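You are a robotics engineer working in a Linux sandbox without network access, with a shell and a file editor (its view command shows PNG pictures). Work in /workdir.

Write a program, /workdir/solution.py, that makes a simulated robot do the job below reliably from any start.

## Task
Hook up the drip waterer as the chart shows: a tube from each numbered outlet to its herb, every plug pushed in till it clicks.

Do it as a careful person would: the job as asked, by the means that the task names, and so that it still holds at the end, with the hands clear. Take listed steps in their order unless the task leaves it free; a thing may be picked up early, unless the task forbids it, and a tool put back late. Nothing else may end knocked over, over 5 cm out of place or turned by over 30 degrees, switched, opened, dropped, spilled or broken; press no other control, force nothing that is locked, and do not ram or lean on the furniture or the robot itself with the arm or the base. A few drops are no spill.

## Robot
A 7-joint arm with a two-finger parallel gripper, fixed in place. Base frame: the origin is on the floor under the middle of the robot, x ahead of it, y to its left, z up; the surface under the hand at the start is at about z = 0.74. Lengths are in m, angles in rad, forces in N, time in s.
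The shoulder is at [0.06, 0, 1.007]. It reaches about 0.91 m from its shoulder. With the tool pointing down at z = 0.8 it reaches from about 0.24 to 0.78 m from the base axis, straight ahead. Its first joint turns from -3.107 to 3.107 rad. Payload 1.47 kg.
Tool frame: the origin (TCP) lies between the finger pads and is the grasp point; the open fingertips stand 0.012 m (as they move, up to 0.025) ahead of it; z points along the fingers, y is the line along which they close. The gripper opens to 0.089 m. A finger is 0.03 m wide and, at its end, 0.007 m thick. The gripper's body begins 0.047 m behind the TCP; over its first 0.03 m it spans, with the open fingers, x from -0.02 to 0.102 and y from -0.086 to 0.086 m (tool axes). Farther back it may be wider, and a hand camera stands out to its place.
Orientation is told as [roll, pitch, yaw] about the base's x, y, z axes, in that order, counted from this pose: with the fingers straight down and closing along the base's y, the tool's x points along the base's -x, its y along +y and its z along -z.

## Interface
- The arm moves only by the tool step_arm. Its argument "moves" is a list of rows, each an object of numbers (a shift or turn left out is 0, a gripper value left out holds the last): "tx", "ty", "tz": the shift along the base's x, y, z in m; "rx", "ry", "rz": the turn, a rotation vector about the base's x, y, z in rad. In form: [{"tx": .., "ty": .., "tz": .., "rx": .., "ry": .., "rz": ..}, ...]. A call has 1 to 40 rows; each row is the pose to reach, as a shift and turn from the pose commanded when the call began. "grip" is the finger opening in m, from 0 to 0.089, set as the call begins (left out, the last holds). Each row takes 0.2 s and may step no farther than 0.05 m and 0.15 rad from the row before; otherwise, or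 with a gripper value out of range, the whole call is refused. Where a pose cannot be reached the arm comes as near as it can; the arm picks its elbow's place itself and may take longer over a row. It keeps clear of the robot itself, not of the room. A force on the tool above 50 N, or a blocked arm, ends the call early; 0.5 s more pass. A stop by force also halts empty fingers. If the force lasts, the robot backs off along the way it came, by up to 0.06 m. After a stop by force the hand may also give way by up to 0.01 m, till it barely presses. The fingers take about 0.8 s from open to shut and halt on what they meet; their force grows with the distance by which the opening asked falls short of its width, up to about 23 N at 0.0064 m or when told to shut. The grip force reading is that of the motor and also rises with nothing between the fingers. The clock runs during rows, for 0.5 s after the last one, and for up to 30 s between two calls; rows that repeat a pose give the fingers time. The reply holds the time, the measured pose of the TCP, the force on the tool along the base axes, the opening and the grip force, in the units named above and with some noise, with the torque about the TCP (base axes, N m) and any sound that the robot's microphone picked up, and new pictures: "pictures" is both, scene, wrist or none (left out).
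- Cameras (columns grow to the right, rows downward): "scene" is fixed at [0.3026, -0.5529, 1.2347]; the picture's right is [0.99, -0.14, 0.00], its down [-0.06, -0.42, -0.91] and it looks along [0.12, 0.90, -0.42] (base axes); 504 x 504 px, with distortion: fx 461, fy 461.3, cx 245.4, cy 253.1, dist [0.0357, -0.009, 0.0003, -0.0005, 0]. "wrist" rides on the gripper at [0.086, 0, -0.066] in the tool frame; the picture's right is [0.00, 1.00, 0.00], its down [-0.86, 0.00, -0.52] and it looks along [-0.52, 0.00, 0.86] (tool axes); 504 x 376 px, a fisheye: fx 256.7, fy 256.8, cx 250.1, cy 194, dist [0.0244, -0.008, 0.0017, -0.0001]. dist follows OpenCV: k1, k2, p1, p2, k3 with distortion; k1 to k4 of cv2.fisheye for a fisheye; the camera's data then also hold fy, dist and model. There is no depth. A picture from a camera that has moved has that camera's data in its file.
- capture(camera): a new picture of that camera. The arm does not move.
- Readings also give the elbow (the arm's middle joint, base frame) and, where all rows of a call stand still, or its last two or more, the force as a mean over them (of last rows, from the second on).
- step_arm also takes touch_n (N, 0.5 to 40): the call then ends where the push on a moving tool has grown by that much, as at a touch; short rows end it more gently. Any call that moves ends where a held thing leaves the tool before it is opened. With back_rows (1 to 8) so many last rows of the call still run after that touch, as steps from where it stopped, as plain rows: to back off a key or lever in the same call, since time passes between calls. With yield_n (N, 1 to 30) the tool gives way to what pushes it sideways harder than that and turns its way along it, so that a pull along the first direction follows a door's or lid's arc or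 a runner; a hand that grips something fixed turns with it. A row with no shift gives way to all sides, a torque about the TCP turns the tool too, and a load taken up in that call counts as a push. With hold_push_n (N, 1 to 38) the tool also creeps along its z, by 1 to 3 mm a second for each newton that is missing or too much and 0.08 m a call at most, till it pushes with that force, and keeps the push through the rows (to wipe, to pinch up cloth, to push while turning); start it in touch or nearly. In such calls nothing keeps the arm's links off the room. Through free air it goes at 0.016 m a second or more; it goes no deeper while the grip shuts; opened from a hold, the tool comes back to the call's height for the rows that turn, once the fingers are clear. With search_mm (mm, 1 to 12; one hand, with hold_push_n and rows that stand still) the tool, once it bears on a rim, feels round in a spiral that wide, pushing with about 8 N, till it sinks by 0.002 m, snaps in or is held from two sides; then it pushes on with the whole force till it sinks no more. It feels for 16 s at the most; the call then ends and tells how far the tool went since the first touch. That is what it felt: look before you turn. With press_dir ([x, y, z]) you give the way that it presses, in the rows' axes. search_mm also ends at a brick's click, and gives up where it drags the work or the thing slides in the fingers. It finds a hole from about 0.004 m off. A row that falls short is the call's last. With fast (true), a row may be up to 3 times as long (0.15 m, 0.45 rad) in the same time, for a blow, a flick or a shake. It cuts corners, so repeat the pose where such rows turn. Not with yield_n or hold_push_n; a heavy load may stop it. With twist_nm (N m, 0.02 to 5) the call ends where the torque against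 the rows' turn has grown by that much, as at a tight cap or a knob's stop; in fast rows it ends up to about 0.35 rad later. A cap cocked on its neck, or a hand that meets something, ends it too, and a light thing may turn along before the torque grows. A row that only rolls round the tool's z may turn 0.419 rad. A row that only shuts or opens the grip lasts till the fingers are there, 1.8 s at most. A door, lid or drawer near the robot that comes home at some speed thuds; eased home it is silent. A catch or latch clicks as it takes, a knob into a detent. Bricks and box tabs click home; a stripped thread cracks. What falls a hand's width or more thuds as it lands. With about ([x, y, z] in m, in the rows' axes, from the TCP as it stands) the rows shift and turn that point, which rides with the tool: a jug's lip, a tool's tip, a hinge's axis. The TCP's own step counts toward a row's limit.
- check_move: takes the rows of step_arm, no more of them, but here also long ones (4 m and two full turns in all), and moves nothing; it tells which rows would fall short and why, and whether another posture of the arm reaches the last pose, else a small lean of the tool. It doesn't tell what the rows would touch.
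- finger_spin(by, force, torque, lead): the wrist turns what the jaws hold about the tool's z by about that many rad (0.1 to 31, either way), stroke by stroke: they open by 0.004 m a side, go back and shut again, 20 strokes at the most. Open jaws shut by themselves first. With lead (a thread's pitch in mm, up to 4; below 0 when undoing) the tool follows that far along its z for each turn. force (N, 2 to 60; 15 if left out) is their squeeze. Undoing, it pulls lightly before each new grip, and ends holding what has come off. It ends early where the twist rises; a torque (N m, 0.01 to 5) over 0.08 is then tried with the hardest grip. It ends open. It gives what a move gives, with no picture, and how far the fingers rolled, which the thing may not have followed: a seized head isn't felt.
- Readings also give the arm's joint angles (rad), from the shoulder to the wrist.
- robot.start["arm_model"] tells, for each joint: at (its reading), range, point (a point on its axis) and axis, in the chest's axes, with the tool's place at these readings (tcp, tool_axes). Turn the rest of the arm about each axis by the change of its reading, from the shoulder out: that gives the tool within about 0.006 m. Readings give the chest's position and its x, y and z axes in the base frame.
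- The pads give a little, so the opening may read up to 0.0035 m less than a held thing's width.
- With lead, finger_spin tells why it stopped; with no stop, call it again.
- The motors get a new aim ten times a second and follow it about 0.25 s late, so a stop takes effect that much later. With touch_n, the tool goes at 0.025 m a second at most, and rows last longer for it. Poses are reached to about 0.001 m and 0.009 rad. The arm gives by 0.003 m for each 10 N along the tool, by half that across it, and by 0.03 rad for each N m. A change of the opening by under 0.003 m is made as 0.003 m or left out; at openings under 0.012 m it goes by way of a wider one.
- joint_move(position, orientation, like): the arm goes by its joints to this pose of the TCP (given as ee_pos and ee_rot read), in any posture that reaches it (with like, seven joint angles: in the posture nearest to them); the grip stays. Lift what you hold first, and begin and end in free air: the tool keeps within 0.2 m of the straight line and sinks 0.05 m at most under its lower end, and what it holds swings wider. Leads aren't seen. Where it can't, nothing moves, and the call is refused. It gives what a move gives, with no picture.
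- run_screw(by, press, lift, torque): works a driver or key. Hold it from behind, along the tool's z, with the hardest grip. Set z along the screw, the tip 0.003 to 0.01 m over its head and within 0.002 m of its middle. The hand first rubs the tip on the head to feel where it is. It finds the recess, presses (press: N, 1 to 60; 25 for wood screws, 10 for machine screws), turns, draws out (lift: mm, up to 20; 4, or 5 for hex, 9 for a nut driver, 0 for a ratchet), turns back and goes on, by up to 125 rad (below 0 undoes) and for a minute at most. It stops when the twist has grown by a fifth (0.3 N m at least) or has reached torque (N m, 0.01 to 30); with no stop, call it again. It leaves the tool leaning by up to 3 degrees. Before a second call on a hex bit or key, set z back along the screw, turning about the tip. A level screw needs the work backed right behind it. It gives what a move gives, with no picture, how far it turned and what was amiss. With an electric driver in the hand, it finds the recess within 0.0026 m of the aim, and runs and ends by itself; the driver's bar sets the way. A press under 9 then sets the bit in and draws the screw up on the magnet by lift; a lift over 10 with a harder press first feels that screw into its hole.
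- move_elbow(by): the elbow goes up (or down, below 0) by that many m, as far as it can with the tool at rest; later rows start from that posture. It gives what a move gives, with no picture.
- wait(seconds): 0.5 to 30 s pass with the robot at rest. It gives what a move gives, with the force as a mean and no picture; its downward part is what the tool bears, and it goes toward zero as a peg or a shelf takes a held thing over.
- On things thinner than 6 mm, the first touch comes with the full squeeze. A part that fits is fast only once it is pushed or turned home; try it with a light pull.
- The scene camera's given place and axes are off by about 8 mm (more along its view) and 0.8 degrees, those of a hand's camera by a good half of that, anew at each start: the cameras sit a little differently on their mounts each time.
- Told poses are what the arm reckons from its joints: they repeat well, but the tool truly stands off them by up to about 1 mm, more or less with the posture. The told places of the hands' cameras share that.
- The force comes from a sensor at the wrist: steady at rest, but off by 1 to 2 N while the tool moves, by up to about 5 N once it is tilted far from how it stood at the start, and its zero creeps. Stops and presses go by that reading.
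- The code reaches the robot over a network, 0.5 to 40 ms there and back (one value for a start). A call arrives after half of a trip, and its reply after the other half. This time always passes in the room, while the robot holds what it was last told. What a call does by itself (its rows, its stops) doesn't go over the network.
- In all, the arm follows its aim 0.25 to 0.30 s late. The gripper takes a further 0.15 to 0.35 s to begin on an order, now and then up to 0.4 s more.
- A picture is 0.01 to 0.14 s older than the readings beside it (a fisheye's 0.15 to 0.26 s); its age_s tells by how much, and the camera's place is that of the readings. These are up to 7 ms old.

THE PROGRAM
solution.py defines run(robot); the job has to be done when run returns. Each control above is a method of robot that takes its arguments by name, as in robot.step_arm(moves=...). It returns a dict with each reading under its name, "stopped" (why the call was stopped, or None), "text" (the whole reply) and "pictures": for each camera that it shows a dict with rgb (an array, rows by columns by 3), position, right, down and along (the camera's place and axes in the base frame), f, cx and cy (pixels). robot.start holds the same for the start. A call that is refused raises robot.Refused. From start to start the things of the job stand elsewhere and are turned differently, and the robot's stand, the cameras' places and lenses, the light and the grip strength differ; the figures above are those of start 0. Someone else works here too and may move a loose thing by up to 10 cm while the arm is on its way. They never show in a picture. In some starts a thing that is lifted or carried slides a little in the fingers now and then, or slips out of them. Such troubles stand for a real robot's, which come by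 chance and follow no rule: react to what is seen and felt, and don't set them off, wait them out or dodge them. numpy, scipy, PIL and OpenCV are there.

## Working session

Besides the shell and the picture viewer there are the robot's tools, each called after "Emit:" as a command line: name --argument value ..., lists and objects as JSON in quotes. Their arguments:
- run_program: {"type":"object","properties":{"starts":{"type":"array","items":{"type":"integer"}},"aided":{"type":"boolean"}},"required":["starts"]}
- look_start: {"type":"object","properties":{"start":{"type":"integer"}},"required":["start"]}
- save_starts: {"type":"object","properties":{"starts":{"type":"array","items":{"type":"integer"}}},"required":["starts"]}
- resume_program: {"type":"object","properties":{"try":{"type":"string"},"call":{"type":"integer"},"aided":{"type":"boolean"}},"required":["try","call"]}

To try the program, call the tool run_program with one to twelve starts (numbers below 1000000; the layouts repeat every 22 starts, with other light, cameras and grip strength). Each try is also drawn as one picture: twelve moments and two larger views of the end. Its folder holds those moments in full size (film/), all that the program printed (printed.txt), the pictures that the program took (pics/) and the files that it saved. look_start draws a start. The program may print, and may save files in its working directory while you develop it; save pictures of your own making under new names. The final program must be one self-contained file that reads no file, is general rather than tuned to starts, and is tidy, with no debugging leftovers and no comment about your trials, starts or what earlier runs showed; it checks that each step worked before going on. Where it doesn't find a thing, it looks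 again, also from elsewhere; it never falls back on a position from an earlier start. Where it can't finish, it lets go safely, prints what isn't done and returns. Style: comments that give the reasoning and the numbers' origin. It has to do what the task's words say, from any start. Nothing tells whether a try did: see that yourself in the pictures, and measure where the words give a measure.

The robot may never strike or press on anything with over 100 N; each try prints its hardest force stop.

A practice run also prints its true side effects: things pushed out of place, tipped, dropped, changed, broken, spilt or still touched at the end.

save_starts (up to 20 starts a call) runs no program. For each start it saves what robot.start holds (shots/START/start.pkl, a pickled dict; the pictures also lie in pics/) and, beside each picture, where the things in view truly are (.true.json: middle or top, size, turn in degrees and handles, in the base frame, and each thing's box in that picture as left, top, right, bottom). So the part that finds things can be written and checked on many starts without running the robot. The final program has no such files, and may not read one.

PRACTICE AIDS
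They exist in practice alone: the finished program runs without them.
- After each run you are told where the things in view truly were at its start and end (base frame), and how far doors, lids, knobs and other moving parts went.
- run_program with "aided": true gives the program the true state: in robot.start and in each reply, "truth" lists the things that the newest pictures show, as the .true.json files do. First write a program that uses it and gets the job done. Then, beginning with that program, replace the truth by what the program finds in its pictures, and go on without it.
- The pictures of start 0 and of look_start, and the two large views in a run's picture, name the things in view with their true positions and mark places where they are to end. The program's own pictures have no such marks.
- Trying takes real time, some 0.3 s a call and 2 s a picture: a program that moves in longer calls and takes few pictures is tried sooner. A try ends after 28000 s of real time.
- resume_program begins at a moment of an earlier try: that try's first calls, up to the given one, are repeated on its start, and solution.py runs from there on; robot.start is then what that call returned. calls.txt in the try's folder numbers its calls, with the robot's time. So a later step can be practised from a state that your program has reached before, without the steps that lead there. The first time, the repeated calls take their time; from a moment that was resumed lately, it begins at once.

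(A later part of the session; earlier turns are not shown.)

```bash
cd /workdir; cat src/i_job.py | sed -n 1,360p
```

```text
# ---------------------------------------------------------------- the job

CARRY_Z = TABLE + 0.105     # of a carried plug: over the tubes that arch down from the sockets, and the rims
ROOM = PLUG_GAP / 2 + FINGER
PLUG_WIDTH = (0.013, 0.0162)        # what the opening reads with a plug, and only a plug, between the pads
RESTING = CUBE / 2 + STEM_R + 0.0018    # of a stem on a cube over the hole; the plug tips up a little at the touch


class Job:
    def __init__(self, robot):
        self.arm = Arm(robot)
        self.bench = Bench(self.arm)
        self.drawn = 0      # how often the last tube has been drawn aside

    # -------- choosing

    def hindrance(self, plug, socket):
        """0 for a plug that can be taken as it lies, 1 if it has to be moved first."""
        bench = self.bench
        if plug.hidden or plug.troubles > 2 * in_the_air(plug) or plan_plug_grasp(plug, socket, bench.obstacles) is None:
            return 1.0
        if in_the_air(plug):
            return 0.5
        room = Clutter(bench.plugs, plug, 0.06).room(plug.centre, plug.heading)
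        return float(np.clip((ROOM + 0.004 - room) / 0.01, 0, 1))

    def choose(self):
        """The next plug and its socket; no socket for a plug that only has to be moved."""
        bench = self.bench
        loose = [plug for plug in bench.plugs if not (plug.socket or plug.mate.socket)]
        free = [socket for socket in bench.sockets if not (socket.plugged or bench.partner[socket].plugged)]
        # Whatever stirs a tube may tip a plug off the table's edge, and its weight draws the tube after it.
        for plug in loose:
            if dangles(plug.mate) and free and not plug.hidden and plug.troubles < 4:
                # Any free socket anchors the tube, since all tubes are alike; then the rest can be hauled up.
                return plug, min(free, key=lambda socket: norm(socket.mouth - plug.centre))
            if bench.edge_distance(plug.centre) < 0.02 and not dangles(plug) and plug.troubles < 3:
                return plug, None
        for plug, socket in itertools.product(bench.plugs, bench.sockets):
            if not (plug.socket or plug.hidden or socket.plugged) and norm(plug.shoulder - socket.mouth) < 0.017:
                return plug, socket     # it hangs there by its stem
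        for plug in bench.plugs:        # a tube that has been begun is finished first
            if plug.mate.socket and not plug.socket and not bench.partner[plug.mate.socket].plugged:
                return plug, bench.partner[plug.mate.socket]
        spans = {outlet: bench.partner[outlet].mouth - outlet.mouth for outlet in bench.sockets[:5] if outlet in free}
        if not (spans and loose):
            raise Setback('the tubes do not lead where they should')
        # Long links go first: they have the least slack for finding a way past the loops of others.
        long = {outlet: span for outlet, span in spans.items() if norm(span) > 0.22}
        return self.begin_long(long, loose) if long else self.begin_short(spans, loose)

    def leading(self, plugs, way):
        """Of each tube the plug that lies farther in a direction, from the tube nearest the boxes outward."""
        return sorted((plug for plug in plugs if (plug.centre - plug.mate.centre) @ way > 0),
                      key=lambda plug: -self.bench.row.to_local(plug.tube)[:, 0].mean())

    def begin_long(self, spans, loose):
        """The plug and the herb with which to begin one of the long links."""
        options = []
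        for outlet, span in spans.items():
            # Of links to the same side, the one whose outlet is nearest to that side leads; the fuller side is begun.
            alike = [other for other in spans if spans[other] @ span > 0]
            if any((other.mouth - outlet.mouth) @ span > 0 for other in alike):
                continue
            # The plugs keep their sides, so that the tube hangs in an open U.
            for rank, plug in enumerate(self.leading(loose, span)):
                # The long links take the tubes nearest the boxes, which would else be left under their loops.
                # They take them from the outside in, so that no loop sweeps a loose tube before it.
                herb, beyond = self.bench.partner[outlet], rank + 1 - len(spans)
                cost = max(0.75 * beyond, -0.2 * beyond) + 0.7 * self.hindrance(plug, herb) + 0.2 * min(plug.troubles, 6)
                options.append((cost - 0.3 * len(alike) - norm(span), plug, herb))
        return min(options, key=lambda option: option[0])[1:]

    def begin_short(self, spans, loose):
        """The same for the short links, whose loops reach out to the table's edge and trap any tube that lies there.

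        So the link on the robot's side comes last, and the tube for it is first drawn over to that side.
        """
        partner, along = self.bench.partner, left_of(self.bench.row.heading)
        outlets = sorted(spans, key=lambda outlet: norm(partner[outlet].mouth - SHOULDER))
        first, last = outlets[-1], outlets[0]
        if len(outlets) == 2 and len(loose) == 4:
            way = along * np.sign((last.mouth - first.mouth) @ along)
            lags = {plug: (last.mouth - plug.mate.centre) @ way for plug in self.leading(loose, way)[::-1]}
            spare = min(lags, key=lambda plug: (lags[plug] > 0.1, plug.troubles // 2))
            if lags[spare] > 0.1 and self.drawn < 4:
                self.drawn += 1
                spare.aim = way * (lags[spare] - 0.02)
                return spare, None
            loose = [plug for plug in loose if spare not in (plug, plug.mate)]
        # The end with the shorter way goes first, since a tube that is pushed far bulges over the edge.
        ends = [(plug, partner[first] if (plug.centre - plug.mate.centre) @ spans[first] > 0 else first) for plug in loose]
        return min(ends, key=lambda end: norm(end[0].centre - end[1].mouth) + 0.05 * min(end[0].troubles, 6))

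    # -------- taking hold and letting go

    def look_down_at(self, point, pose, pictures=2):
        """Close pictures of a point: one from the side for its height, the last from straight above."""
        aside = 0.08 * ahead(self.bench.row.heading) * (1 if norm((point - SHOULDER)[:2]) < 0.36 else -1)
        camera = at_height(point, max(TABLE + 0.235, point[2] + 0.2))
        return [self.bench.look(camera + shift, pose.heading, max(pose.lean, 10 * DEG), 0.18) for shift in (aside, 0)[-pictures:]]

    def look_closely(self, plug, pose):
        """Places a plug exactly, and returns the picture from above it."""
        views = self.look_down_at(plug.centre, pose)
        seen, share = fit_plug(views, plug, [other for other in self.bench.plugs if other is not plug and not other.hidden])
        say('close', round(share, 2), ((seen.centre - plug.centre) * 1000).round(1), 'z %.1f turn %.0f pitch %.0f' % ((seen.centre[2] - TABLE) * 1000, wrap(seen.heading - plug.heading) / DEG, seen.pitch / DEG))  #dbg
        if share < 0.55 or norm((seen.centre - plug.centre)[:2]) > 0.012 or abs(wrap(seen.heading - plug.heading)) > 0.4:
            raise Setback('a plug is no longer where it was')
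        plug.centre, plug.heading, plug.pitch = seen.centre, seen.heading, seen.pitch
        self.bench.rest_on_table(plug, views[-1:])
        if not in_the_air(plug) and lies_reversed(views[-1], plug):
            plug.heading, plug.pitch = wrap(plug.heading + np.pi), -plug.pitch
            raise Setback('a plug lies the other way round')
        return views[-1]

    def come_down(self, pose, gap, touch, slack=0.002):
        """Lowers the open fingers round something, if `touch` as far as the table. False if they land on something else."""
        arm, up = self.arm, attitude(pose.heading, 0.0, pose.roll) @ [0, 0, -1]
        over = pose.shifted(up * 0.03)
        if not (arm.move(over.at_height(max(arm.pos[2], over.pos[2])).within_reach(0.14, 0.65), rest=4, grip=gap)
                and arm.move(over, pose.shifted(up * 0.012), pace=0.025, rest=1)):
            return False
        return self.touch_down(pose, touch, slack)

    def touch_down(self, pose, touch, slack=0.002):
        arm, up = self.arm, attitude(pose.heading, 0.0, pose.roll) @ [0, 0, -1]
        goal = pose.shifted(-up * 0.004 * touch)
        arm.move(goal, pace=0.0015, touch_n=3)
        if (arm.pos - pose.pos) @ up > 0.002:       # the force reading alone may have jumped
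            arm.move(goal, pace=0.001, touch_n=3)
        say('touch', ((arm.pos - pose.pos) * 1000).round(1), bool(arm.reply['stopped']))  #dbg
        return (arm.pos - pose.pos) @ up < slack and norm(arm.pos - pose.pos) < 0.008

    def grips(self, least, most):
        """Shuts the fingers; True if what they hold is as wide as given."""
        self.arm.shift([0, 0, 0], grip=0.0)
        say('grip', self.arm.opening)  #dbg
        return least < self.arm.opening < most

    def let_go(self):
        """Opens just enough to clear what was held, and rises."""
        arm = self.arm
        if arm.opening < PLUG_GAP - 0.003:
            arm.shift([0, 0, 0], grip=PLUG_GAP + 0.001 if arm.opening > 0.009 else TUBE_GAP)
        if arm.pos[2] > FREE_Z - 0.005:
            return
        pose, released = arm.pose, arm.force
        arm.move(pose.shifted(attitude(pose.heading, 0.0, pose.roll) @ [0, 0, -0.03]), rest=2)
        for _ in range(14):
            # The reading shifts with the hand's tilt, so a load has to show against both of the earlier ones.
            load = min(arm.force - arm.unloaded, arm.force - released, key=norm)
            eased = arm.pose.shifted(0.025 * ahead(bearing(load)) - 0.015 * UP)
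            # A tube may hang on a finger's edge, and 5 N on it drags a box along. Opening wide and giving way sheds it.
            if norm(load) > 1.5 and room_for(OPEN_HAND, eased, self.bench.obstacles) > 0.01:
                say('hooked', load.round(1))  #dbg
                arm.move(eased, rest=4, grip=WIDE_OPEN if arm.opening < 0.06 else 0.04)
            elif arm.pos[2] > FREE_Z - 0.005:
                return
            arm.move(arm.pose.at_height(min(arm.pos[2] + 0.03, FREE_Z)).within_reach(), rest=2)

    def take(self, plug, socket):
        """Grips a plug for its socket, where it lies if it can, and returns how it sits in the hand."""
        obstacles = self.bench.obstacles
        view = self.look_closely(plug, plan_plug_grasp(plug, socket, obstacles))
        pose, flat = plan_plug_grasp(plug, socket, obstacles), lies_flat(plug)
        say('free', free_width(view, plug), flat, pose and 'lean %.0f stretch %.2f' % (pose.lean / DEG, pose.stretch()))  #dbg
        if pose is None or not in_the_air(plug) and free_width(view, plug) < ROOM - 0.001:
            return self.rearrange(plug, socket)
        plug.handled = plug.mate.handled = True
        if not self.come_down(pose, PLUG_GAP, flat, 0.002 if flat else 0.003):
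            self.let_go()
            return self.rearrange(plug, socket)
        if not self.grips(*PLUG_WIDTH):
            raise Setback('a plug could not be gripped where it lay')
        if flat:    # the fingers have just touched the table, which tells its true height
            plug.centre[2], plug.pitch = TABLE + PLUG_R + max(self.arm.pos[2] - pose.pos[2], -0.002), 0.0
        return Hold(self.arm.pose, plug)

    def regrip(self, plug, socket):
        """Changes to the grasp for the socket. The fingers stay round the plug, so that its tube can't spring it away."""
        arm = self.arm
        for _ in range(3):
            pose = plan_plug_grasp(plug, socket, self.bench.obstacles)
            if pose is None:
                return None
            arm.shift([0, 0, 0], grip=PLUG_GAP - 0.002)
            if not (arm.move(pose.shifted(UP * 0.004), pace=0.012, touch_n=5) and self.touch_down(pose, True)
                    and self.grips(*PLUG_WIDTH)):
                break
            low, plug.centre[2] = arm.pose, TABLE + PLUG_R + arm.pos[2] - pose.pos[2]
            hold = Hold(low, plug)
            # Lifted, the plug shows clear of its shadow.
            arm.move(low.shifted(UP * 0.02), pace=0.01, rest=2, pictures='wrist')
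            if not hold.match(self.bench.view()):
                break
            if -0.0025 < hold.slip < 0.0045:
                return hold
            plug.centre = at_height(plug.centre + hold.slip * ahead(plug.heading), TABLE + PLUG_R)
            arm.move(low.shifted(UP * 0.002), pace=0.004, touch_n=4)
        raise Setback('a plug could not be gripped anew')

    def spot_cost(self, plug, centres, headings, own):
        """How poor a place on the table is for taking a plug up again."""
        bench = self.bench
        centres = np.c_[centres[:, :2], np.full(len(centres), TABLE + PLUG_R)]
        out = centres - SHOULDER
        reach, inside = norm(out[:, :2]), bench.edge_distance(centres)
        room = Clutter(bench.plugs, plug, own).room(centres, headings)
        shortfalls = [(0.04 - room) * 15, np.minimum((ROOM + 0.007 - room) * 150, 1.5),
                      (0.085 - clearance(centres, bench.obstacles)) * 25,
                      (0.05 - inside) * 40, (0.03 - inside) * 80, (0.27 - reach) * 30, (reach - 0.72) * 15,
                      (np.abs(wrap(bearing(out) - headings)) - 2.2) * 2]
        if plug.mate.socket:    # too near the seated end, the tube bulges over the edge
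            span = norm(centres - plug.mate.rear)
            shortfalls += [(span - 0.52) * 50, (0.4 - span) * 10]
        return np.maximum(shortfalls, 0).sum(0)

    def arch_cost(self, start, shifts):
        """Up to 1.1 for ways along which the fingers would push into the tubes that arch down from the sockets."""
        arches = [point[:2] for plug in self.bench.plugs if plug.socket for point in plug.tube[:Tracer.STEPS // 3]
                  if point[2] > TABLE + 0.015]
        ways = (start + np.linspace(0.3, 1, 12)[:, None, None] * shifts)[..., :2]
        return 50 * np.maximum(0.022 - cKDTree(arches).query(ways)[0].min(0), 0) if arches else 0.0

    def clear_spot(self, plug):
        """Cost, shift and turn to a better place. A tube gives way to the side, but springs back lengthwise."""
        misses = Frame([0, 0, 0], plug.heading).grid(*[np.arange(-0.24, 0.241, 0.01)] * 2, 0.0).reshape(-1, 3)
        shifts = plug.aim + misses
        turns = np.arctan2(shifts @ left_of(plug.heading), 0.18 + np.maximum(shifts @ ahead(plug.heading), 0))
        costs = (self.spot_cost(plug, plug.centre + shifts, plug.heading + turns, 0.3) + self.arch_cost(plug.centre, shifts)
                 + 4 * norm(misses) + 3 * np.abs(misses @ ahead(plug.heading)) + 0.5 * plug.troubles * (norm(shifts) < 0.025))
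        best = costs.argmin()
        return costs[best], shifts[best], turns[best]

    def set_down(self, pose, over):
        """Takes what is held over to a pose on the table, `over` metres above it, and lowers it there."""
        arm = self.arm
        arm.move(arm.pose.at_height(max(arm.pos[2], pose.pos[2] + over)), pace=0.01, touch_n=5)
        lifted = arm.pose
        way = [step.within_reach(0.17, 0.64) for step in arm.path([pose.at_height(arm.pos[2])], 0.06)]
        if not arm.move(*way, pace=0.02, touch_n=4):      # a tube has caught: ease off
            arm.move(arm.pose.shifted((lifted.pos - arm.pos) * min(0.035 / (norm(lifted.pos - arm.pos) + 1e-6), 1)), pace=0.01)
        # The fingertips stay 0.003 off the table, which is as well as its height is known.
        floor = max(pose.pos[2] + 0.001, TABLE + 0.003 - lowest_tip(arm.axes))
        arm.move(arm.pose.at_height(floor + 0.008), pace=0.01, touch_n=5)
        arm.move(arm.pose.at_height(floor), pace=0.002, touch_n=3)

    def lifts(self, plug, socket):
        """Ways of picking a plug out by its top, each as its cost and the action. Such a grip clears the tubes beside it."""
        bench = self.bench
        if plug.hidden or abs(plug.pitch) > 35 * DEG or plug.centre[2] < TABLE - 0.002:
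            return
        hemmed_in = min(norm(p.centre - plug.centre) for p in bench.plugs if p is not plug) < 0.024
        clutter = Clutter(bench.plugs, plug, 0.36)
        # With the fingers over only one end of the body, they also miss a tube that lies across its other end.
        stations = sorted((0.0, 0.018, -0.018), key=lambda along: clutter.overlaid(plug, along))
        # Only with the camera ahead can the hand go on to the grasp for the socket without letting go.
        for turned in (False, True):
            cost, pose = easiest([top_pose(plug, 0.0, wrap(plug.heading + np.pi * turned), lean * DEG, roll * DEG)
                                  for lean in (0, 25) for roll in (0, 12, -12)], bench.obstacles)
            cost += 1.5 * turned + 3 * hemmed_in + clutter.overlaid(plug, stations[0]) + 0.5 * self.clear_spot(plug)[0]
            yield cost, functools.partial(self.move_by_top, plug, pose, stations, None if turned else socket)

    def pulls(self, plug):
        """Ways of dragging a plug clear by its tube, each as its cost and the action."""
        bench, tube, mate = self.bench, plug.tube, plug.mate
        clutter, stations = Clutter(bench.plugs, plug, TUBE_LENGTH), np.arange(3, min(len(tube), Tracer.STEPS) - 4)
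        onward = bearing(tube[stations + 2] - tube[stations - 2])
        rooms = clutter.room(tube[stations], onward, (-0.012, 0, 0.012)) - FINGER
        costs = (200 * np.maximum(TUBE_GAP / 2 + 0.003 - rooms, 0) + 0.012 * stations
                 + 9 * ((tube[stations, 2] > TABLE + 0.022) | (bench.edge_distance(tube[stations]) < 0.015)))
        shifts = Frame([0, 0, 0], 0.0).grid(*[np.arange(-0.28, 0.281, 0.02)] * 2, 0.0).reshape(-1, 3)
        for stretch in np.array_split(np.arange(len(stations)), 9):
            best = stretch[costs[stretch].argmin()]
            k, way = stations[best], onward[best]
            cost, pose = easiest([pinch_pose(at_height(tube[k], TABLE + TUBE_R), heading, lean * DEG, 0.0, TABLE + 0.0008)
                                  for heading in (way, wrap(way + np.pi)) for lean in (0, 20, 40)], bench.obstacles)
            if cost + costs[best] > 9:
                continue
            # The tube is stiff enough to move as a whole along its length; sideways, its far parts lag behind.
            ends, along = tube[k] + shifts, shifts @ ahead(way)
            across = shifts - along[:, None] * ahead(way)
            moves = shifts - across * np.clip(k / 40 - 0.3, 0, 0.7)
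            barred = ((along < -0.2 * norm(shifts)) | (norm(moves) < 0.025) | (bench.edge_distance(ends) < 0.02)
                      | (clearance(ends, bench.obstacles) < 0.07)
                      | np.array([strain(pose.shifted(shift)) > 0.6 for shift in shifts]))
            spots = self.spot_cost(plug, plug.centre + moves, np.full(len(shifts), plug.heading), TUBE_LENGTH) + 3 * norm(shifts)
            if mate.socket:
                barred |= norm(ends - mate.rear) > TUBE_LENGTH - k * Tracer.STRIDE - 0.02
            elif dangles(mate):
                spots += 3 + 30 * np.maximum(along, 0)
            else:   # the rest of the tube is pushed along before the hand, and may bulge over the edge
                pushed = mate.centre + 0.85 * along[:, None] * ahead(mate.heading) + 0.3 * across
                spots += 0.5 * self.spot_cost(mate, pushed, np.full(len(shifts), mate.heading), TUBE_LENGTH)
                spots += 300 * max(0.06 - bench.edge_distance(tube[k:]).min(), 0) * np.maximum(along, 0)
            spots += 9 * barred + 3 * self.arch_cost(tube[k], shifts)
            gap = float(np.clip(2 * rooms[best] - 0.006, TUBE_GAP, PLUG_GAP))
            yield (cost + costs[best] + spots.min() + 0.8,
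                   functools.partial(self.move_by_tube, plug, tube[k], pose, gap, shifts[spots.argmin()]))

    def rearrange(self, plug, socket):
        """Moves a plug that can't be taken as it lies to where it can; after repeated failures, by the next best way.

        Returns how it sits in the hand, if it could be kept there for the socket.
        """
        options = sorted((option for option in [*self.lifts(plug, socket), *self.pulls(plug)] if option[0] < 9), key=lambda o: o[0])
        say('rearrange', plug.troubles, [(round(float(c), 2), 'top' + 'X' * (a.args[3] is None) if len(a.args) == 4 else int(np.argmin(norm(plug.tube - a.args[1])))) for c, a in options])  #dbg
        if not options:
            raise Setback('a plug lies where the hand can reach neither it nor its tube')
        return options[max(plug.troubles - 1, 0) % len(options)][1]()

    def move_by_top(self, plug, plan, stations, socket):
        arm = self.arm
        self.look_closely(plug, plan)
        heading = wrap(plug.heading + np.pi * (np.cos(plan.heading - plug.heading) < 0))
        if TABLE - 0.001 < plug.centre[2] < TABLE + PLUG_R + 0.002:
            plug.centre[2] = TABLE + PLUG_R
        plug.handled = plug.mate.handled = True
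        poses = [top_pose(plug, along * (0.4 if plan.lean else 1), heading, plan.lean, plan.roll) for along in stations]
        poses = [pose for pose in poses if room_for(HAND, pose, self.bench.obstacles) > 0.002]
        # Where the fingers land on two tubes at every station, the pads' friction still holds the plug by its upper flanks.
        for slack, pose in itertools.product((0.002, 0.0055), poses):
            if self.come_down(pose, PLUG_GAP, False, slack):
                break
            arm.shift(UP * 0.02)
        else:
            raise Setback('a plug could not be picked out')
        if not self.grips(0.009, 0.022):
            raise Setback('a plug could not be picked out')
        held = (plug.centre - arm.pos) @ arm.axes
        _, shift, turn = self.clear_spot(plug)
        say('by top', self.bench.row.axes @ shift, round(turn / DEG))  #dbg
        spot = Pose(at_height(plug.centre + shift, TABLE + PLUG_R), heading + turn, plan.lean)
        over_arches = norm(shift) > 0.15 and self.arch_cost(plug.centre, shift[None]) > 0.5
        self.set_down(spot.shifted(-spot.axes @ held), CARRY_Z - TABLE if over_arches else 0.025)
        if arm.opening < 0.009:
            raise Setback('a plug slipped out of the fingers')
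        plug.heading, plug.pitch = wrap(plug.heading + arm.pose.heading - heading), 0.0
        plug.centre = at_height(arm.pos + arm.axes @ held, TABLE + PLUG_R)
        return self.regrip(plug, socket) if socket else None

    def grip_tube(self, plug, point, pose, gap):
        """Shuts the fingers on a plug's tube at a point of it."""
        view = self.look_down_at(point, pose, 1)[0]
        aside = np.arange(-0.009, 0.0091, 0.0005)
        profile = view.sample(view.rubber, Frame(point, pose.heading).grid([-0.005, 0, 0.005], aside, point[2])).mean(0)
        profile = ndimage.uniform_filter1d(profile, 11)
        best = np.argmax(profile - 10 * np.abs(aside))
        say('tube at', self.bench.row.to_local(point).round(3), profile[best], aside[best], gap)  #dbg
        pose = pose.shifted(left_of(pose.heading) * aside[best])
        plug.handled = plug.mate.handled = True
        # If a finger lands on a neighbouring tube, that one is taken along.
        for width in (gap, gap + 0.012, gap + 0.024) if profile[best] > 0.4 else ():
            if self.come_down(pose, width, True):
                if self.grips(0.0025, 0.008 if width == gap else 0.013):
                    return
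                break
```

```bash
cd /workdir; cat src/i_job.py | sed -n 360,680p; cat ed.py; cat mk.py
```

```text
                break
            self.arm.shift(UP * 0.02)
        raise Setback('a tube could not be gripped')

    def move_by_tube(self, plug, point, pose, gap, shift):
        say('by tube', self.bench.row.axes @ shift)  #dbg
        self.grip_tube(plug, point, pose, gap)
        self.set_down(self.arm.pose.shifted(shift), 0.02)

    def plan_haul(self, plug):
        """Where to straddle a tube that hangs over the edge, and the hand's poses there and at the end of its run."""
        bench, anchor, tube = self.bench, at_height(plug.mate.rear, TABLE + TUBE_R), plug.mate.tube
        clutter = Clutter(bench.plugs, plug, TUBE_LENGTH)
        brink = max(np.argmax(bench.edge_distance(tube) < 0.015), 10)
        stations = np.arange(brink - 7, brink)
        onward = bearing(tube[stations + 1] - tube[stations - 2])
        best = np.argmax(np.minimum(clutter.room(tube[stations], onward, (-0.012, 0, 0.012)), 0.025) + 0.0005 * stations)
        point, now = tube[stations[best]], bearing(tube[stations[best]] - anchor)
        options = []
        for span, turn in itertools.product(np.arange(0.3, 0.51, 0.04), np.arange(-84, 85, 3) * DEG):
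            end = anchor + span * ahead(bench.row.heading + np.pi + turn)
            way = np.linspace(at_height(point, end[2]), end, 25)
            reach = norm((way - SHOULDER)[:, :2])
            shortfalls = [(0.024 - clutter.tree.query(way[3:, :2])[0].min()) * 80, (0.015 - bench.edge_distance(way).min()) * 200,
                          (0.24 - reach.min()) * 30, (reach.max() - 0.7) * 30, (0.5 - span) * 8,
                          (0.07 - clearance(end, bench.obstacles)) * 100]
            options.append((np.maximum(shortfalls, 0).sum() + abs(bench.edge_distance(end)[0] - 0.04) * 5, end))
        end = min(options, key=lambda option: option[0])[1]
        runs = [[pinch_pose(place, heading + turn, lean * DEG, 0.0, TABLE + 0.0008)
                 for place, turn in ((point, 0.0), (end, wrap(bearing(end - anchor) - now)))]
                for heading in (onward[best], wrap(onward[best] + np.pi)) for lean in (0, 20, 40)]
        return point, *min(runs, key=lambda run: sum(min(easiest([pose], bench.obstacles)[0], 9) for pose in run))

    def haul(self, plug):
        """Brings up a plug that dangles from the table's edge, the tube's other end being seated.

        The fingers straddle the tube loosely and run along the edge, so that it slides through them. When most
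        of it is up, they shut and lift the rest onto the table.
        """
        arm, anchor = self.arm, at_height(plug.mate.rear, TABLE + PLUG_R)
        point, start, end = self.plan_haul(plug)
        say('haul', self.bench.row.to_local([start.pos, end.pos]).round(3).tolist(), round(start.lean / DEG))  #dbg
        self.grip_tube(plug, point, start, PLUG_GAP)
        arm.shift(UP * 0.0015, grip=0.034)      # in a narrower slot the tube jams
        start = arm.pose
        for _ in range(4):
            way = [step.within_reach(0.17, 0.64) for step in arm.path([end.at_height(start.pos[2])], 0.03)]
            if arm.move(*way, pace=0.015, touch_n=3.5):
                break
            # The tube has snagged on a finger's edge; it comes free when it goes slack.
            back = at_height(anchor - arm.pos, 0.0)
            arm.move(arm.pose.shifted(back * 0.02 / norm(back)), pace=0.01, rest=1)
        if not self.grips(0.0025, 0.016):
            raise Setback('a tube slipped out of the fingers')
        pose, out = arm.pose, at_height(arm.pos - anchor, 0.0)
        headings = bearing(out) + np.linspace(-0.9, 0.9, 37)
        ways = np.array([ahead(heading) for heading in headings])
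        best = np.argmin(self.spot_cost(plug, anchor + 0.52 * ways, headings, TUBE_LENGTH) + np.abs(headings - bearing(out)))
        # The tube is to lie a little slack, and to leave the fingers more along the row than it reaches them.
        turn = wrap(headings[best] - pose.heading + np.pi / 2) % np.pi - np.pi / 2
        spot = Pose(at_height(anchor + (norm(out) - 0.03) * ways[best], pose.pos[2]), pose.heading + turn, pose.lean)
        arm.move(pose.shifted(UP * 0.04 - out * 0.03 / norm(out)), pace=0.01, touch_n=4)
        self.set_down(spot, 0.12)

    # -------- carrying and plugging in

    def tug(self, plug, hold):
        """Makes sure of a plug whose tube is lost among others: only the right one comes taut against the seated end."""
        arm, anchor = self.arm, at_height(plug.mate.rear, SOCKET_Z + 0.015)

        def pose(beyond, way):
            return hold.pose_for(anchor + (TUBE_LENGTH + beyond + COLLAR + BODY) * ahead(way), way)

        now = bearing(plug.rear - anchor)
        cost, way = min((awkwardness(pose(0.02, now + turn), self.bench.obstacles) + abs(turn), now + turn)
                        for turn in np.linspace(-0.3, 0.3, 7))
        if cost == np.inf or not arm.move(arm.pose.at_height(pose(0, way).pos[2]), pose(-0.06, way), pace=0.02, touch_n=4):
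            return
        for beyond in np.arange(-0.05, 0.021, 0.005):
            arm.move(pose(beyond, way), rest=2)
            say('tug', round(beyond, 3), (arm.unloaded - arm.force) @ ahead(way))  #dbg
            if (arm.unloaded - arm.force) @ ahead(way) > 1.5:       # a loose tube drags along under 0.2 N
                for other in set(plug.regret) - {plug.mate}:
                    plug.regret[other] = other.regret[plug] = np.inf
                return
        if arm.opening < 0.011:
            raise Setback('a plug slipped out of the fingers')
        plug.regret[plug.mate] = plug.mate.regret[plug] = np.inf
        raise Setback('a plug turned out to belong to another tube')

    def carry(self, plug, hold, socket):
        """Lifts the plug and takes it along the row, turning it, so that it comes straight at the socket."""
        arm, bench, row = self.arm, self.bench, self.bench.row
        start, goal = (at_height(p, CARRY_Z) for p in (plug.shoulder - 0.015 * plug.axis, socket.mouth - 0.06 * ahead(socket.heading)))
        (u, v, _), (goal_u, goal_v, _) = row.to_local([start, goal])
        lane = np.clip(u, goal_u - 0.09, goal_u - 0.05)
        first = hold.pose_for(start, plug.heading, arm.pose.roll)
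        last = hold.pose_for(goal, socket.heading, hold.roll)
        yaw = arm.yaw_between(first, last, arm.wrist_turn)
        poses = [arm.pose.shifted(UP * 0.02), first.within_reach()]
        for share in (1 / 3, 2 / 3, 1):
            point = row.to_base([u + (lane - u) * min(2 * share, 1), v + (goal_v - v) * share, CARRY_Z])
            room = min(box.distance(at_height(point, SOCKET_Z)) for box in bench.boxes)
            point -= ahead(row.heading) * max(0.09 - room, 0)
            poses.append(hold.pose_for(point, plug.heading + yaw * share, hold.roll * share).within_reach())
        if not arm.move(*poses, last.within_reach(), pace=0.04, rest=2, touch_n=5, pictures='wrist') or arm.opening < 0.011:
            raise Setback('a tube caught on the way' if arm.opening > 0.011 else 'a plug slipped out of the fingers')

    def lay_down(self, plug, hold):
        """Lays a plug that is still in the hand at the nearest clear place."""
        arm = self.arm
        plug.centre = at_height(arm.pos + arm.axes @ hold.shoulder - ahead(arm.pose.heading) * BODY / 2, TABLE + PLUG_R)
        plug.heading, plug.pitch = arm.pose.heading, 0.0
        _, shift, turn = self.clear_spot(plug)
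        plug.centre, plug.heading = plug.centre + shift, plug.heading + turn
        self.set_down(hold.pose_for(plug.shoulder, plug.heading).within_reach(), CARRY_Z - TABLE)

    def before(self, hold, socket, back, up):
        """The pose that holds the plug's shoulder `back` before the socket's mouth and `up` above it."""
        return hold.pose_for(socket.mouth - back * ahead(socket.heading) + up * UP, socket.heading, hold.roll)

    def offset(self, hold, socket):
        """The shoulder from the socket's mouth: into it, to the left and up."""
        return socket.box.frame.axes @ (self.arm.pos + self.arm.axes @ hold.shoulder - socket.mouth)

    def sight_cubes(self, box, offsets, reach, least):
        """Places a box by the cubes that the last picture shows."""
        frame, contrast = settle_frame([self.bench.view()], box.frame, offsets, reach, 0.0)
        say('cube', round(contrast, 2), (box.frame.to_local(frame.origin)[:2] * 1000).round(1))  #dbg
        if contrast < least:
            raise Setback('a box is no longer where it was')
        box.frame = frame

    def line_up(self, hold, socket):
        """Goes by pictures of the plug in the hand and of the cubes to bring the stem just before and above its cube."""
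        if not (hold.match(self.bench.view()) and hold.sits_well()):
            raise Setback('a plug slid in the fingers')
        # From afar the cubes stand against the shaded box and show weakly; close up they must show clearly.
        self.sight_cubes(socket.box, socket.box.offsets, 0.009, 0.1)
        for levelled in (False, True):
            if not self.arm.move(self.before(hold, socket, 0.02, 0.023), pace=0.02, rest=2, touch_n=6, pictures='wrist'):
                raise Setback('something is in the way of a socket')
            self.sight_cubes(socket.box, [socket.offset], 0.005, 0.2)
            if levelled or not hold.level(self.bench.view()):
                return
            cost, hold.roll = insertion_roll(hold, socket, self.bench.obstacles)
            if cost == np.inf:
                raise Setback('a plug sits askew in the fingers')

    def feel_height(self, hold, socket):
        """Lowers the stem onto the cube. The hole forgives only 0.002 up or down, less than the camera can tell."""
        arm, felt = self.arm, 0.0
        if not arm.move(self.before(hold, socket, 0.007, 0.023), pace=0.004, rest=2, touch_n=4):
            return False
        for _ in range(6):
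            rows = int((self.offset(hold, socket)[2] - RESTING + 0.009) / 0.0005)
            if rows < 2 or not arm.shift(-UP * 0.0005 * rows, rows, touch_n=1)['stopped']:
                break
            # In motion the reading wanders by as much as this light touch, so one far from the expected height is repeated.
            felt, last = self.offset(hold, socket)[2] - RESTING, felt
            say('felt', round(felt * 1000, 1))  #dbg
            if abs(felt) < 0.0025 or abs(felt - last) < 0.0005:
                hold.lower(felt, arm.axes)
                return True
        return False

    def twist(self, hold, socket, advance, rows=8):
        """Two twists to and fro about the plug's axis, while the hand is told to go on by `advance`.

        They are slow, 0.04 rad a row: in quicker ones the arm strays from the axis and shakes the box along.
        """
        swings = np.r_[np.tile(np.r_[1:4, 4:-4:-1, -4:1] / 4, 2), 0, 0]
        self.arm.step([np.r_[advance * min((i + 1) / rows, 1), ahead(socket.heading) * TWIST * swing]
                       for i, swing in enumerate(swings)], about=(self.arm.axes @ hold.shoulder).tolist())

    def twist_with(self, hold, socket, push, tare):
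        """Twists under a push along the socket (a pull if below 0), giving way to what presses sideways."""
        way, force = ahead(socket.heading), self.arm.force - tare
        # The arm gives about 0.0005 per newton along the plug, less than half of that across it.
        self.twist(hold, socket, way * np.clip((push + force @ way) * 0.0005, -0.005, 0.0022)
                   + (force - (force @ way) * way) * 0.0002)
        say('twist', (self.offset(hold, socket) * 1000).round(1), (socket.box.frame.axes @ (self.arm.force - tare)).round(1), self.arm.reply.get('heard'))  #dbg

    def push_home(self, hold, socket):
        """Pushes the plug in with a to-and-fro twist; True at the click, else it is drawn out again.

        Pushed straight, the fit takes about 17 N, and a box may slide at half of that. A twist uses the fit's
        friction up sideways, so that the plug creeps home under about 8 N.
        """
        arm, way = self.arm, ahead(socket.heading)
        # The aim is a little high: a stem that is pressed down turns the plug deeper into the pads, not out of them.
        if not arm.move(*(self.before(hold, socket, back, up) for back, up in ((0.008, 0.017), (0.016, 0.017), (0.016, 0.0006))),
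                        pace=0.005, rest=2):
            return False
        tare = arm.force
        self.twist(hold, socket, way * 0.012, 20)
        say('enter', (self.offset(hold, socket) * 1000).round(1), (socket.box.frame.axes @ (arm.force - tare)).round(1))  #dbg
        for k in range(20):
            self.twist_with(hold, socket, min(7.5 + 0.6 * k, 15), tare)
            if any(word in str(arm.reply.get('heard')) for word in ('snap', 'click')):
                arm.shift(way * ((arm.force - tare) @ way) * 0.0004, rest=1)
                return True
            depth = self.offset(hold, socket)[0]
            if arm.opening < 0.011:
                raise Setback('a plug slipped out of the fingers')
            # A stem that has missed the hole stays 0.009 short. One that binds at a slant must not be forced, or it tips.
            if k and depth < (-0.009 if k < 8 else -0.0055):
                break
            if depth > 0.007:       # the box is sliding; without a twist, the fit holds well enough to draw it back
                arm.shift(-way * (depth + 0.01), 10, rest=1)
                say('ratchet', (self.offset(hold, socket) * 1000).round(1), (socket.box.frame.axes @ (arm.force - tare)).round(1))  #dbg
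                arm.shift(way * ((arm.force - tare) @ way + 4) * 0.0005, 4, rest=2)
        self.draw_out(hold, socket, tare)
        if depth > -0.009:      # the box may have turned under the push, which only a look at the whole bench shows
            raise Setback(f'a plug did not click into {socket.name}')
        return False

    def draw_out(self, hold, socket, tare):
        """Twists the plug out of the socket and backs off; False if it stays in."""
        arm, way = self.arm, ahead(socket.heading)
        for _ in range(14):
            if not arm.move(arm.pose.shifted(-way * 0.004), pace=0.001, rest=2, touch_n=6 - min((arm.force - tare) @ way, 0)) \
                    or (arm.force - tare) @ way > 3:
                self.twist_with(hold, socket, -9, tare)
            if self.offset(hold, socket)[0] < -0.018:
                return (arm.force - tare) @ way < 4
        return False

    def plug_in(self, hold, socket):
        arm = self.arm
        for _ in range(3):
            self.line_up(hold, socket)
            if self.feel_height(hold, socket) and self.push_home(hold, socket):
                return
            if not self.back_off(hold, socket):
                break
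        raise Setback(f'a plug did not find the hole of {socket.name}')

    def back_off(self, hold, socket):
        return self.arm.move(self.before(hold, socket, 0.03, max(self.offset(hold, socket)[2], 0) + 0.004),
                             self.before(hold, socket, 0.06, CARRY_Z - SOCKET_Z), pace=0.01, rest=2, touch_n=8, pictures='wrist')

    def connect(self, plug, hold, socket):
        arm = self.arm
        hold.roll = insertion_roll(hold, socket, self.bench.obstacles)[1]
        try:
            if norm(self.offset(hold, socket)) > 0.02:
                if plug.mate.socket and plug.margin < 40:
                    self.tug(plug, hold)
                self.carry(plug, hold, socket)
                self.plug_in(hold, socket)
            else:
                # A plug that was left in the socket begins anew, unless it holds against a pull: then it is home.
                arm.shift([0, 0, 0], rest=2)
                if self.draw_out(hold, socket, arm.force):
                    self.back_off(hold, socket)
                    self.plug_in(hold, socket)
                elif arm.opening < 0.011:
                    raise Setback('a plug slipped out of the fingers')
        except Setback:
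            # A plug that is stuck half way is left in its socket; the next look finds it there.
            gap = norm(self.offset(hold, socket))
            if gap > 0.018 and arm.opening > 0.011:
                if gap < 0.05:
                    self.back_off(hold, socket)
                self.lay_down(plug, hold)
            else:
                plug.centre = arm.pos + arm.axes @ (hold.shoulder - hold.axis * BODY / 2)
            raise
        socket.plugged = True
        plug.socket, plug.centre, plug.heading = socket, socket.seated_plug().centre, socket.heading

    def advance(self):
        """Does the one thing that the bench, as just seen, calls for."""
        plug, socket = self.choose()
        self.arm.unwind()
        self.bench.tried.append(plug.centre.copy())
        say('== next', socket and socket.name, self.bench.row.to_local(plug.centre).round(3), round(wrap(plug.heading - self.bench.row.heading) / DEG), socket and round(self.hindrance(plug, socket), 2))  #dbg
        if socket and dangles(plug) and plug.mate.socket:
            return self.haul(plug)
        hold = self.take(plug, socket) if socket and self.hindrance(plug, socket) < 1 else self.rearrange(plug, socket)
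        if hold:
            self.connect(plug, hold, socket)

    def work(self):
        """Looks, acts and looks again until a look shows all five tubes in place. Returns what stopped it, if any."""
        bench, setbacks = self.bench, []
        for _ in range(60):
            try:
                if bench.partner:
                    bench.take_stock()
                else:
                    bench.study()
                if not bench.open_links():
                    return None
                self.advance()
            except (Setback, self.arm.robot.Refused) as setback:
                say('SETBACK', setback)  #dbg
                setbacks.append(setback)
            self.let_go()
            if len(setbacks) == 20:
                return setbacks[-1]
            if len(setbacks) == 8 or _ > 23: return 'dev cap'  #dbg
        return 'the tubes could not be sorted out'


def run(robot):
    job = Job(robot)
    try:
        trouble = job.work()
    except Exception as error:      # whatever it was, the hand must not be left holding or touching anything
        say(__import__('traceback').format_exc())  #dbg
        trouble = repr(error)
        job.let_go()
    if trouble:
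        print(f'Stopped: {trouble}.')
        for outlet in job.bench.open_links():
            print(f'Not done: the tube from {outlet.name} to its herb.')
    else:
        print('All five tubes are plugged in as the chart shows.')
def sub(f,old,new,cnt=1):
    f='/workdir/src/'+[x for x in __import__('os').listdir('/workdir/src') if x.startswith(f)][0]
    s=open(f).read(); assert s.count(old)>=1,(f,old[:60]); open(f,'w').write(s.replace(old,new) if cnt==0 else s.replace(old,new,cnt))
def between(f,a,b,new):
    f='/workdir/src/'+[x for x in __import__('os').listdir('/workdir/src') if x.startswith(f)][0]
    s=open(f).read(); i=s.index(a); j=s.index(b,i) if b else len(s); open(f,'w').write(s[:i]+new+s[j:])
import sys
from dev import build
s=build()
if len(sys.argv)>1 and sys.argv[1]=='final':
    s=''.join(l for l in s.splitlines(True) if '#dbg' not in l)
    import re; s=re.sub(r'\n\n\n(?= +\S)','\n\n',s)
else:
    s=s.replace('def run(robot):','def run_(robot):')+"\n\ndef run(robot):\n    import sys; sys.path.insert(0,'/workdir')\n    import dev; dev.devrun(globals(),robot)\n"
open('solution.py','w').write(s)
```

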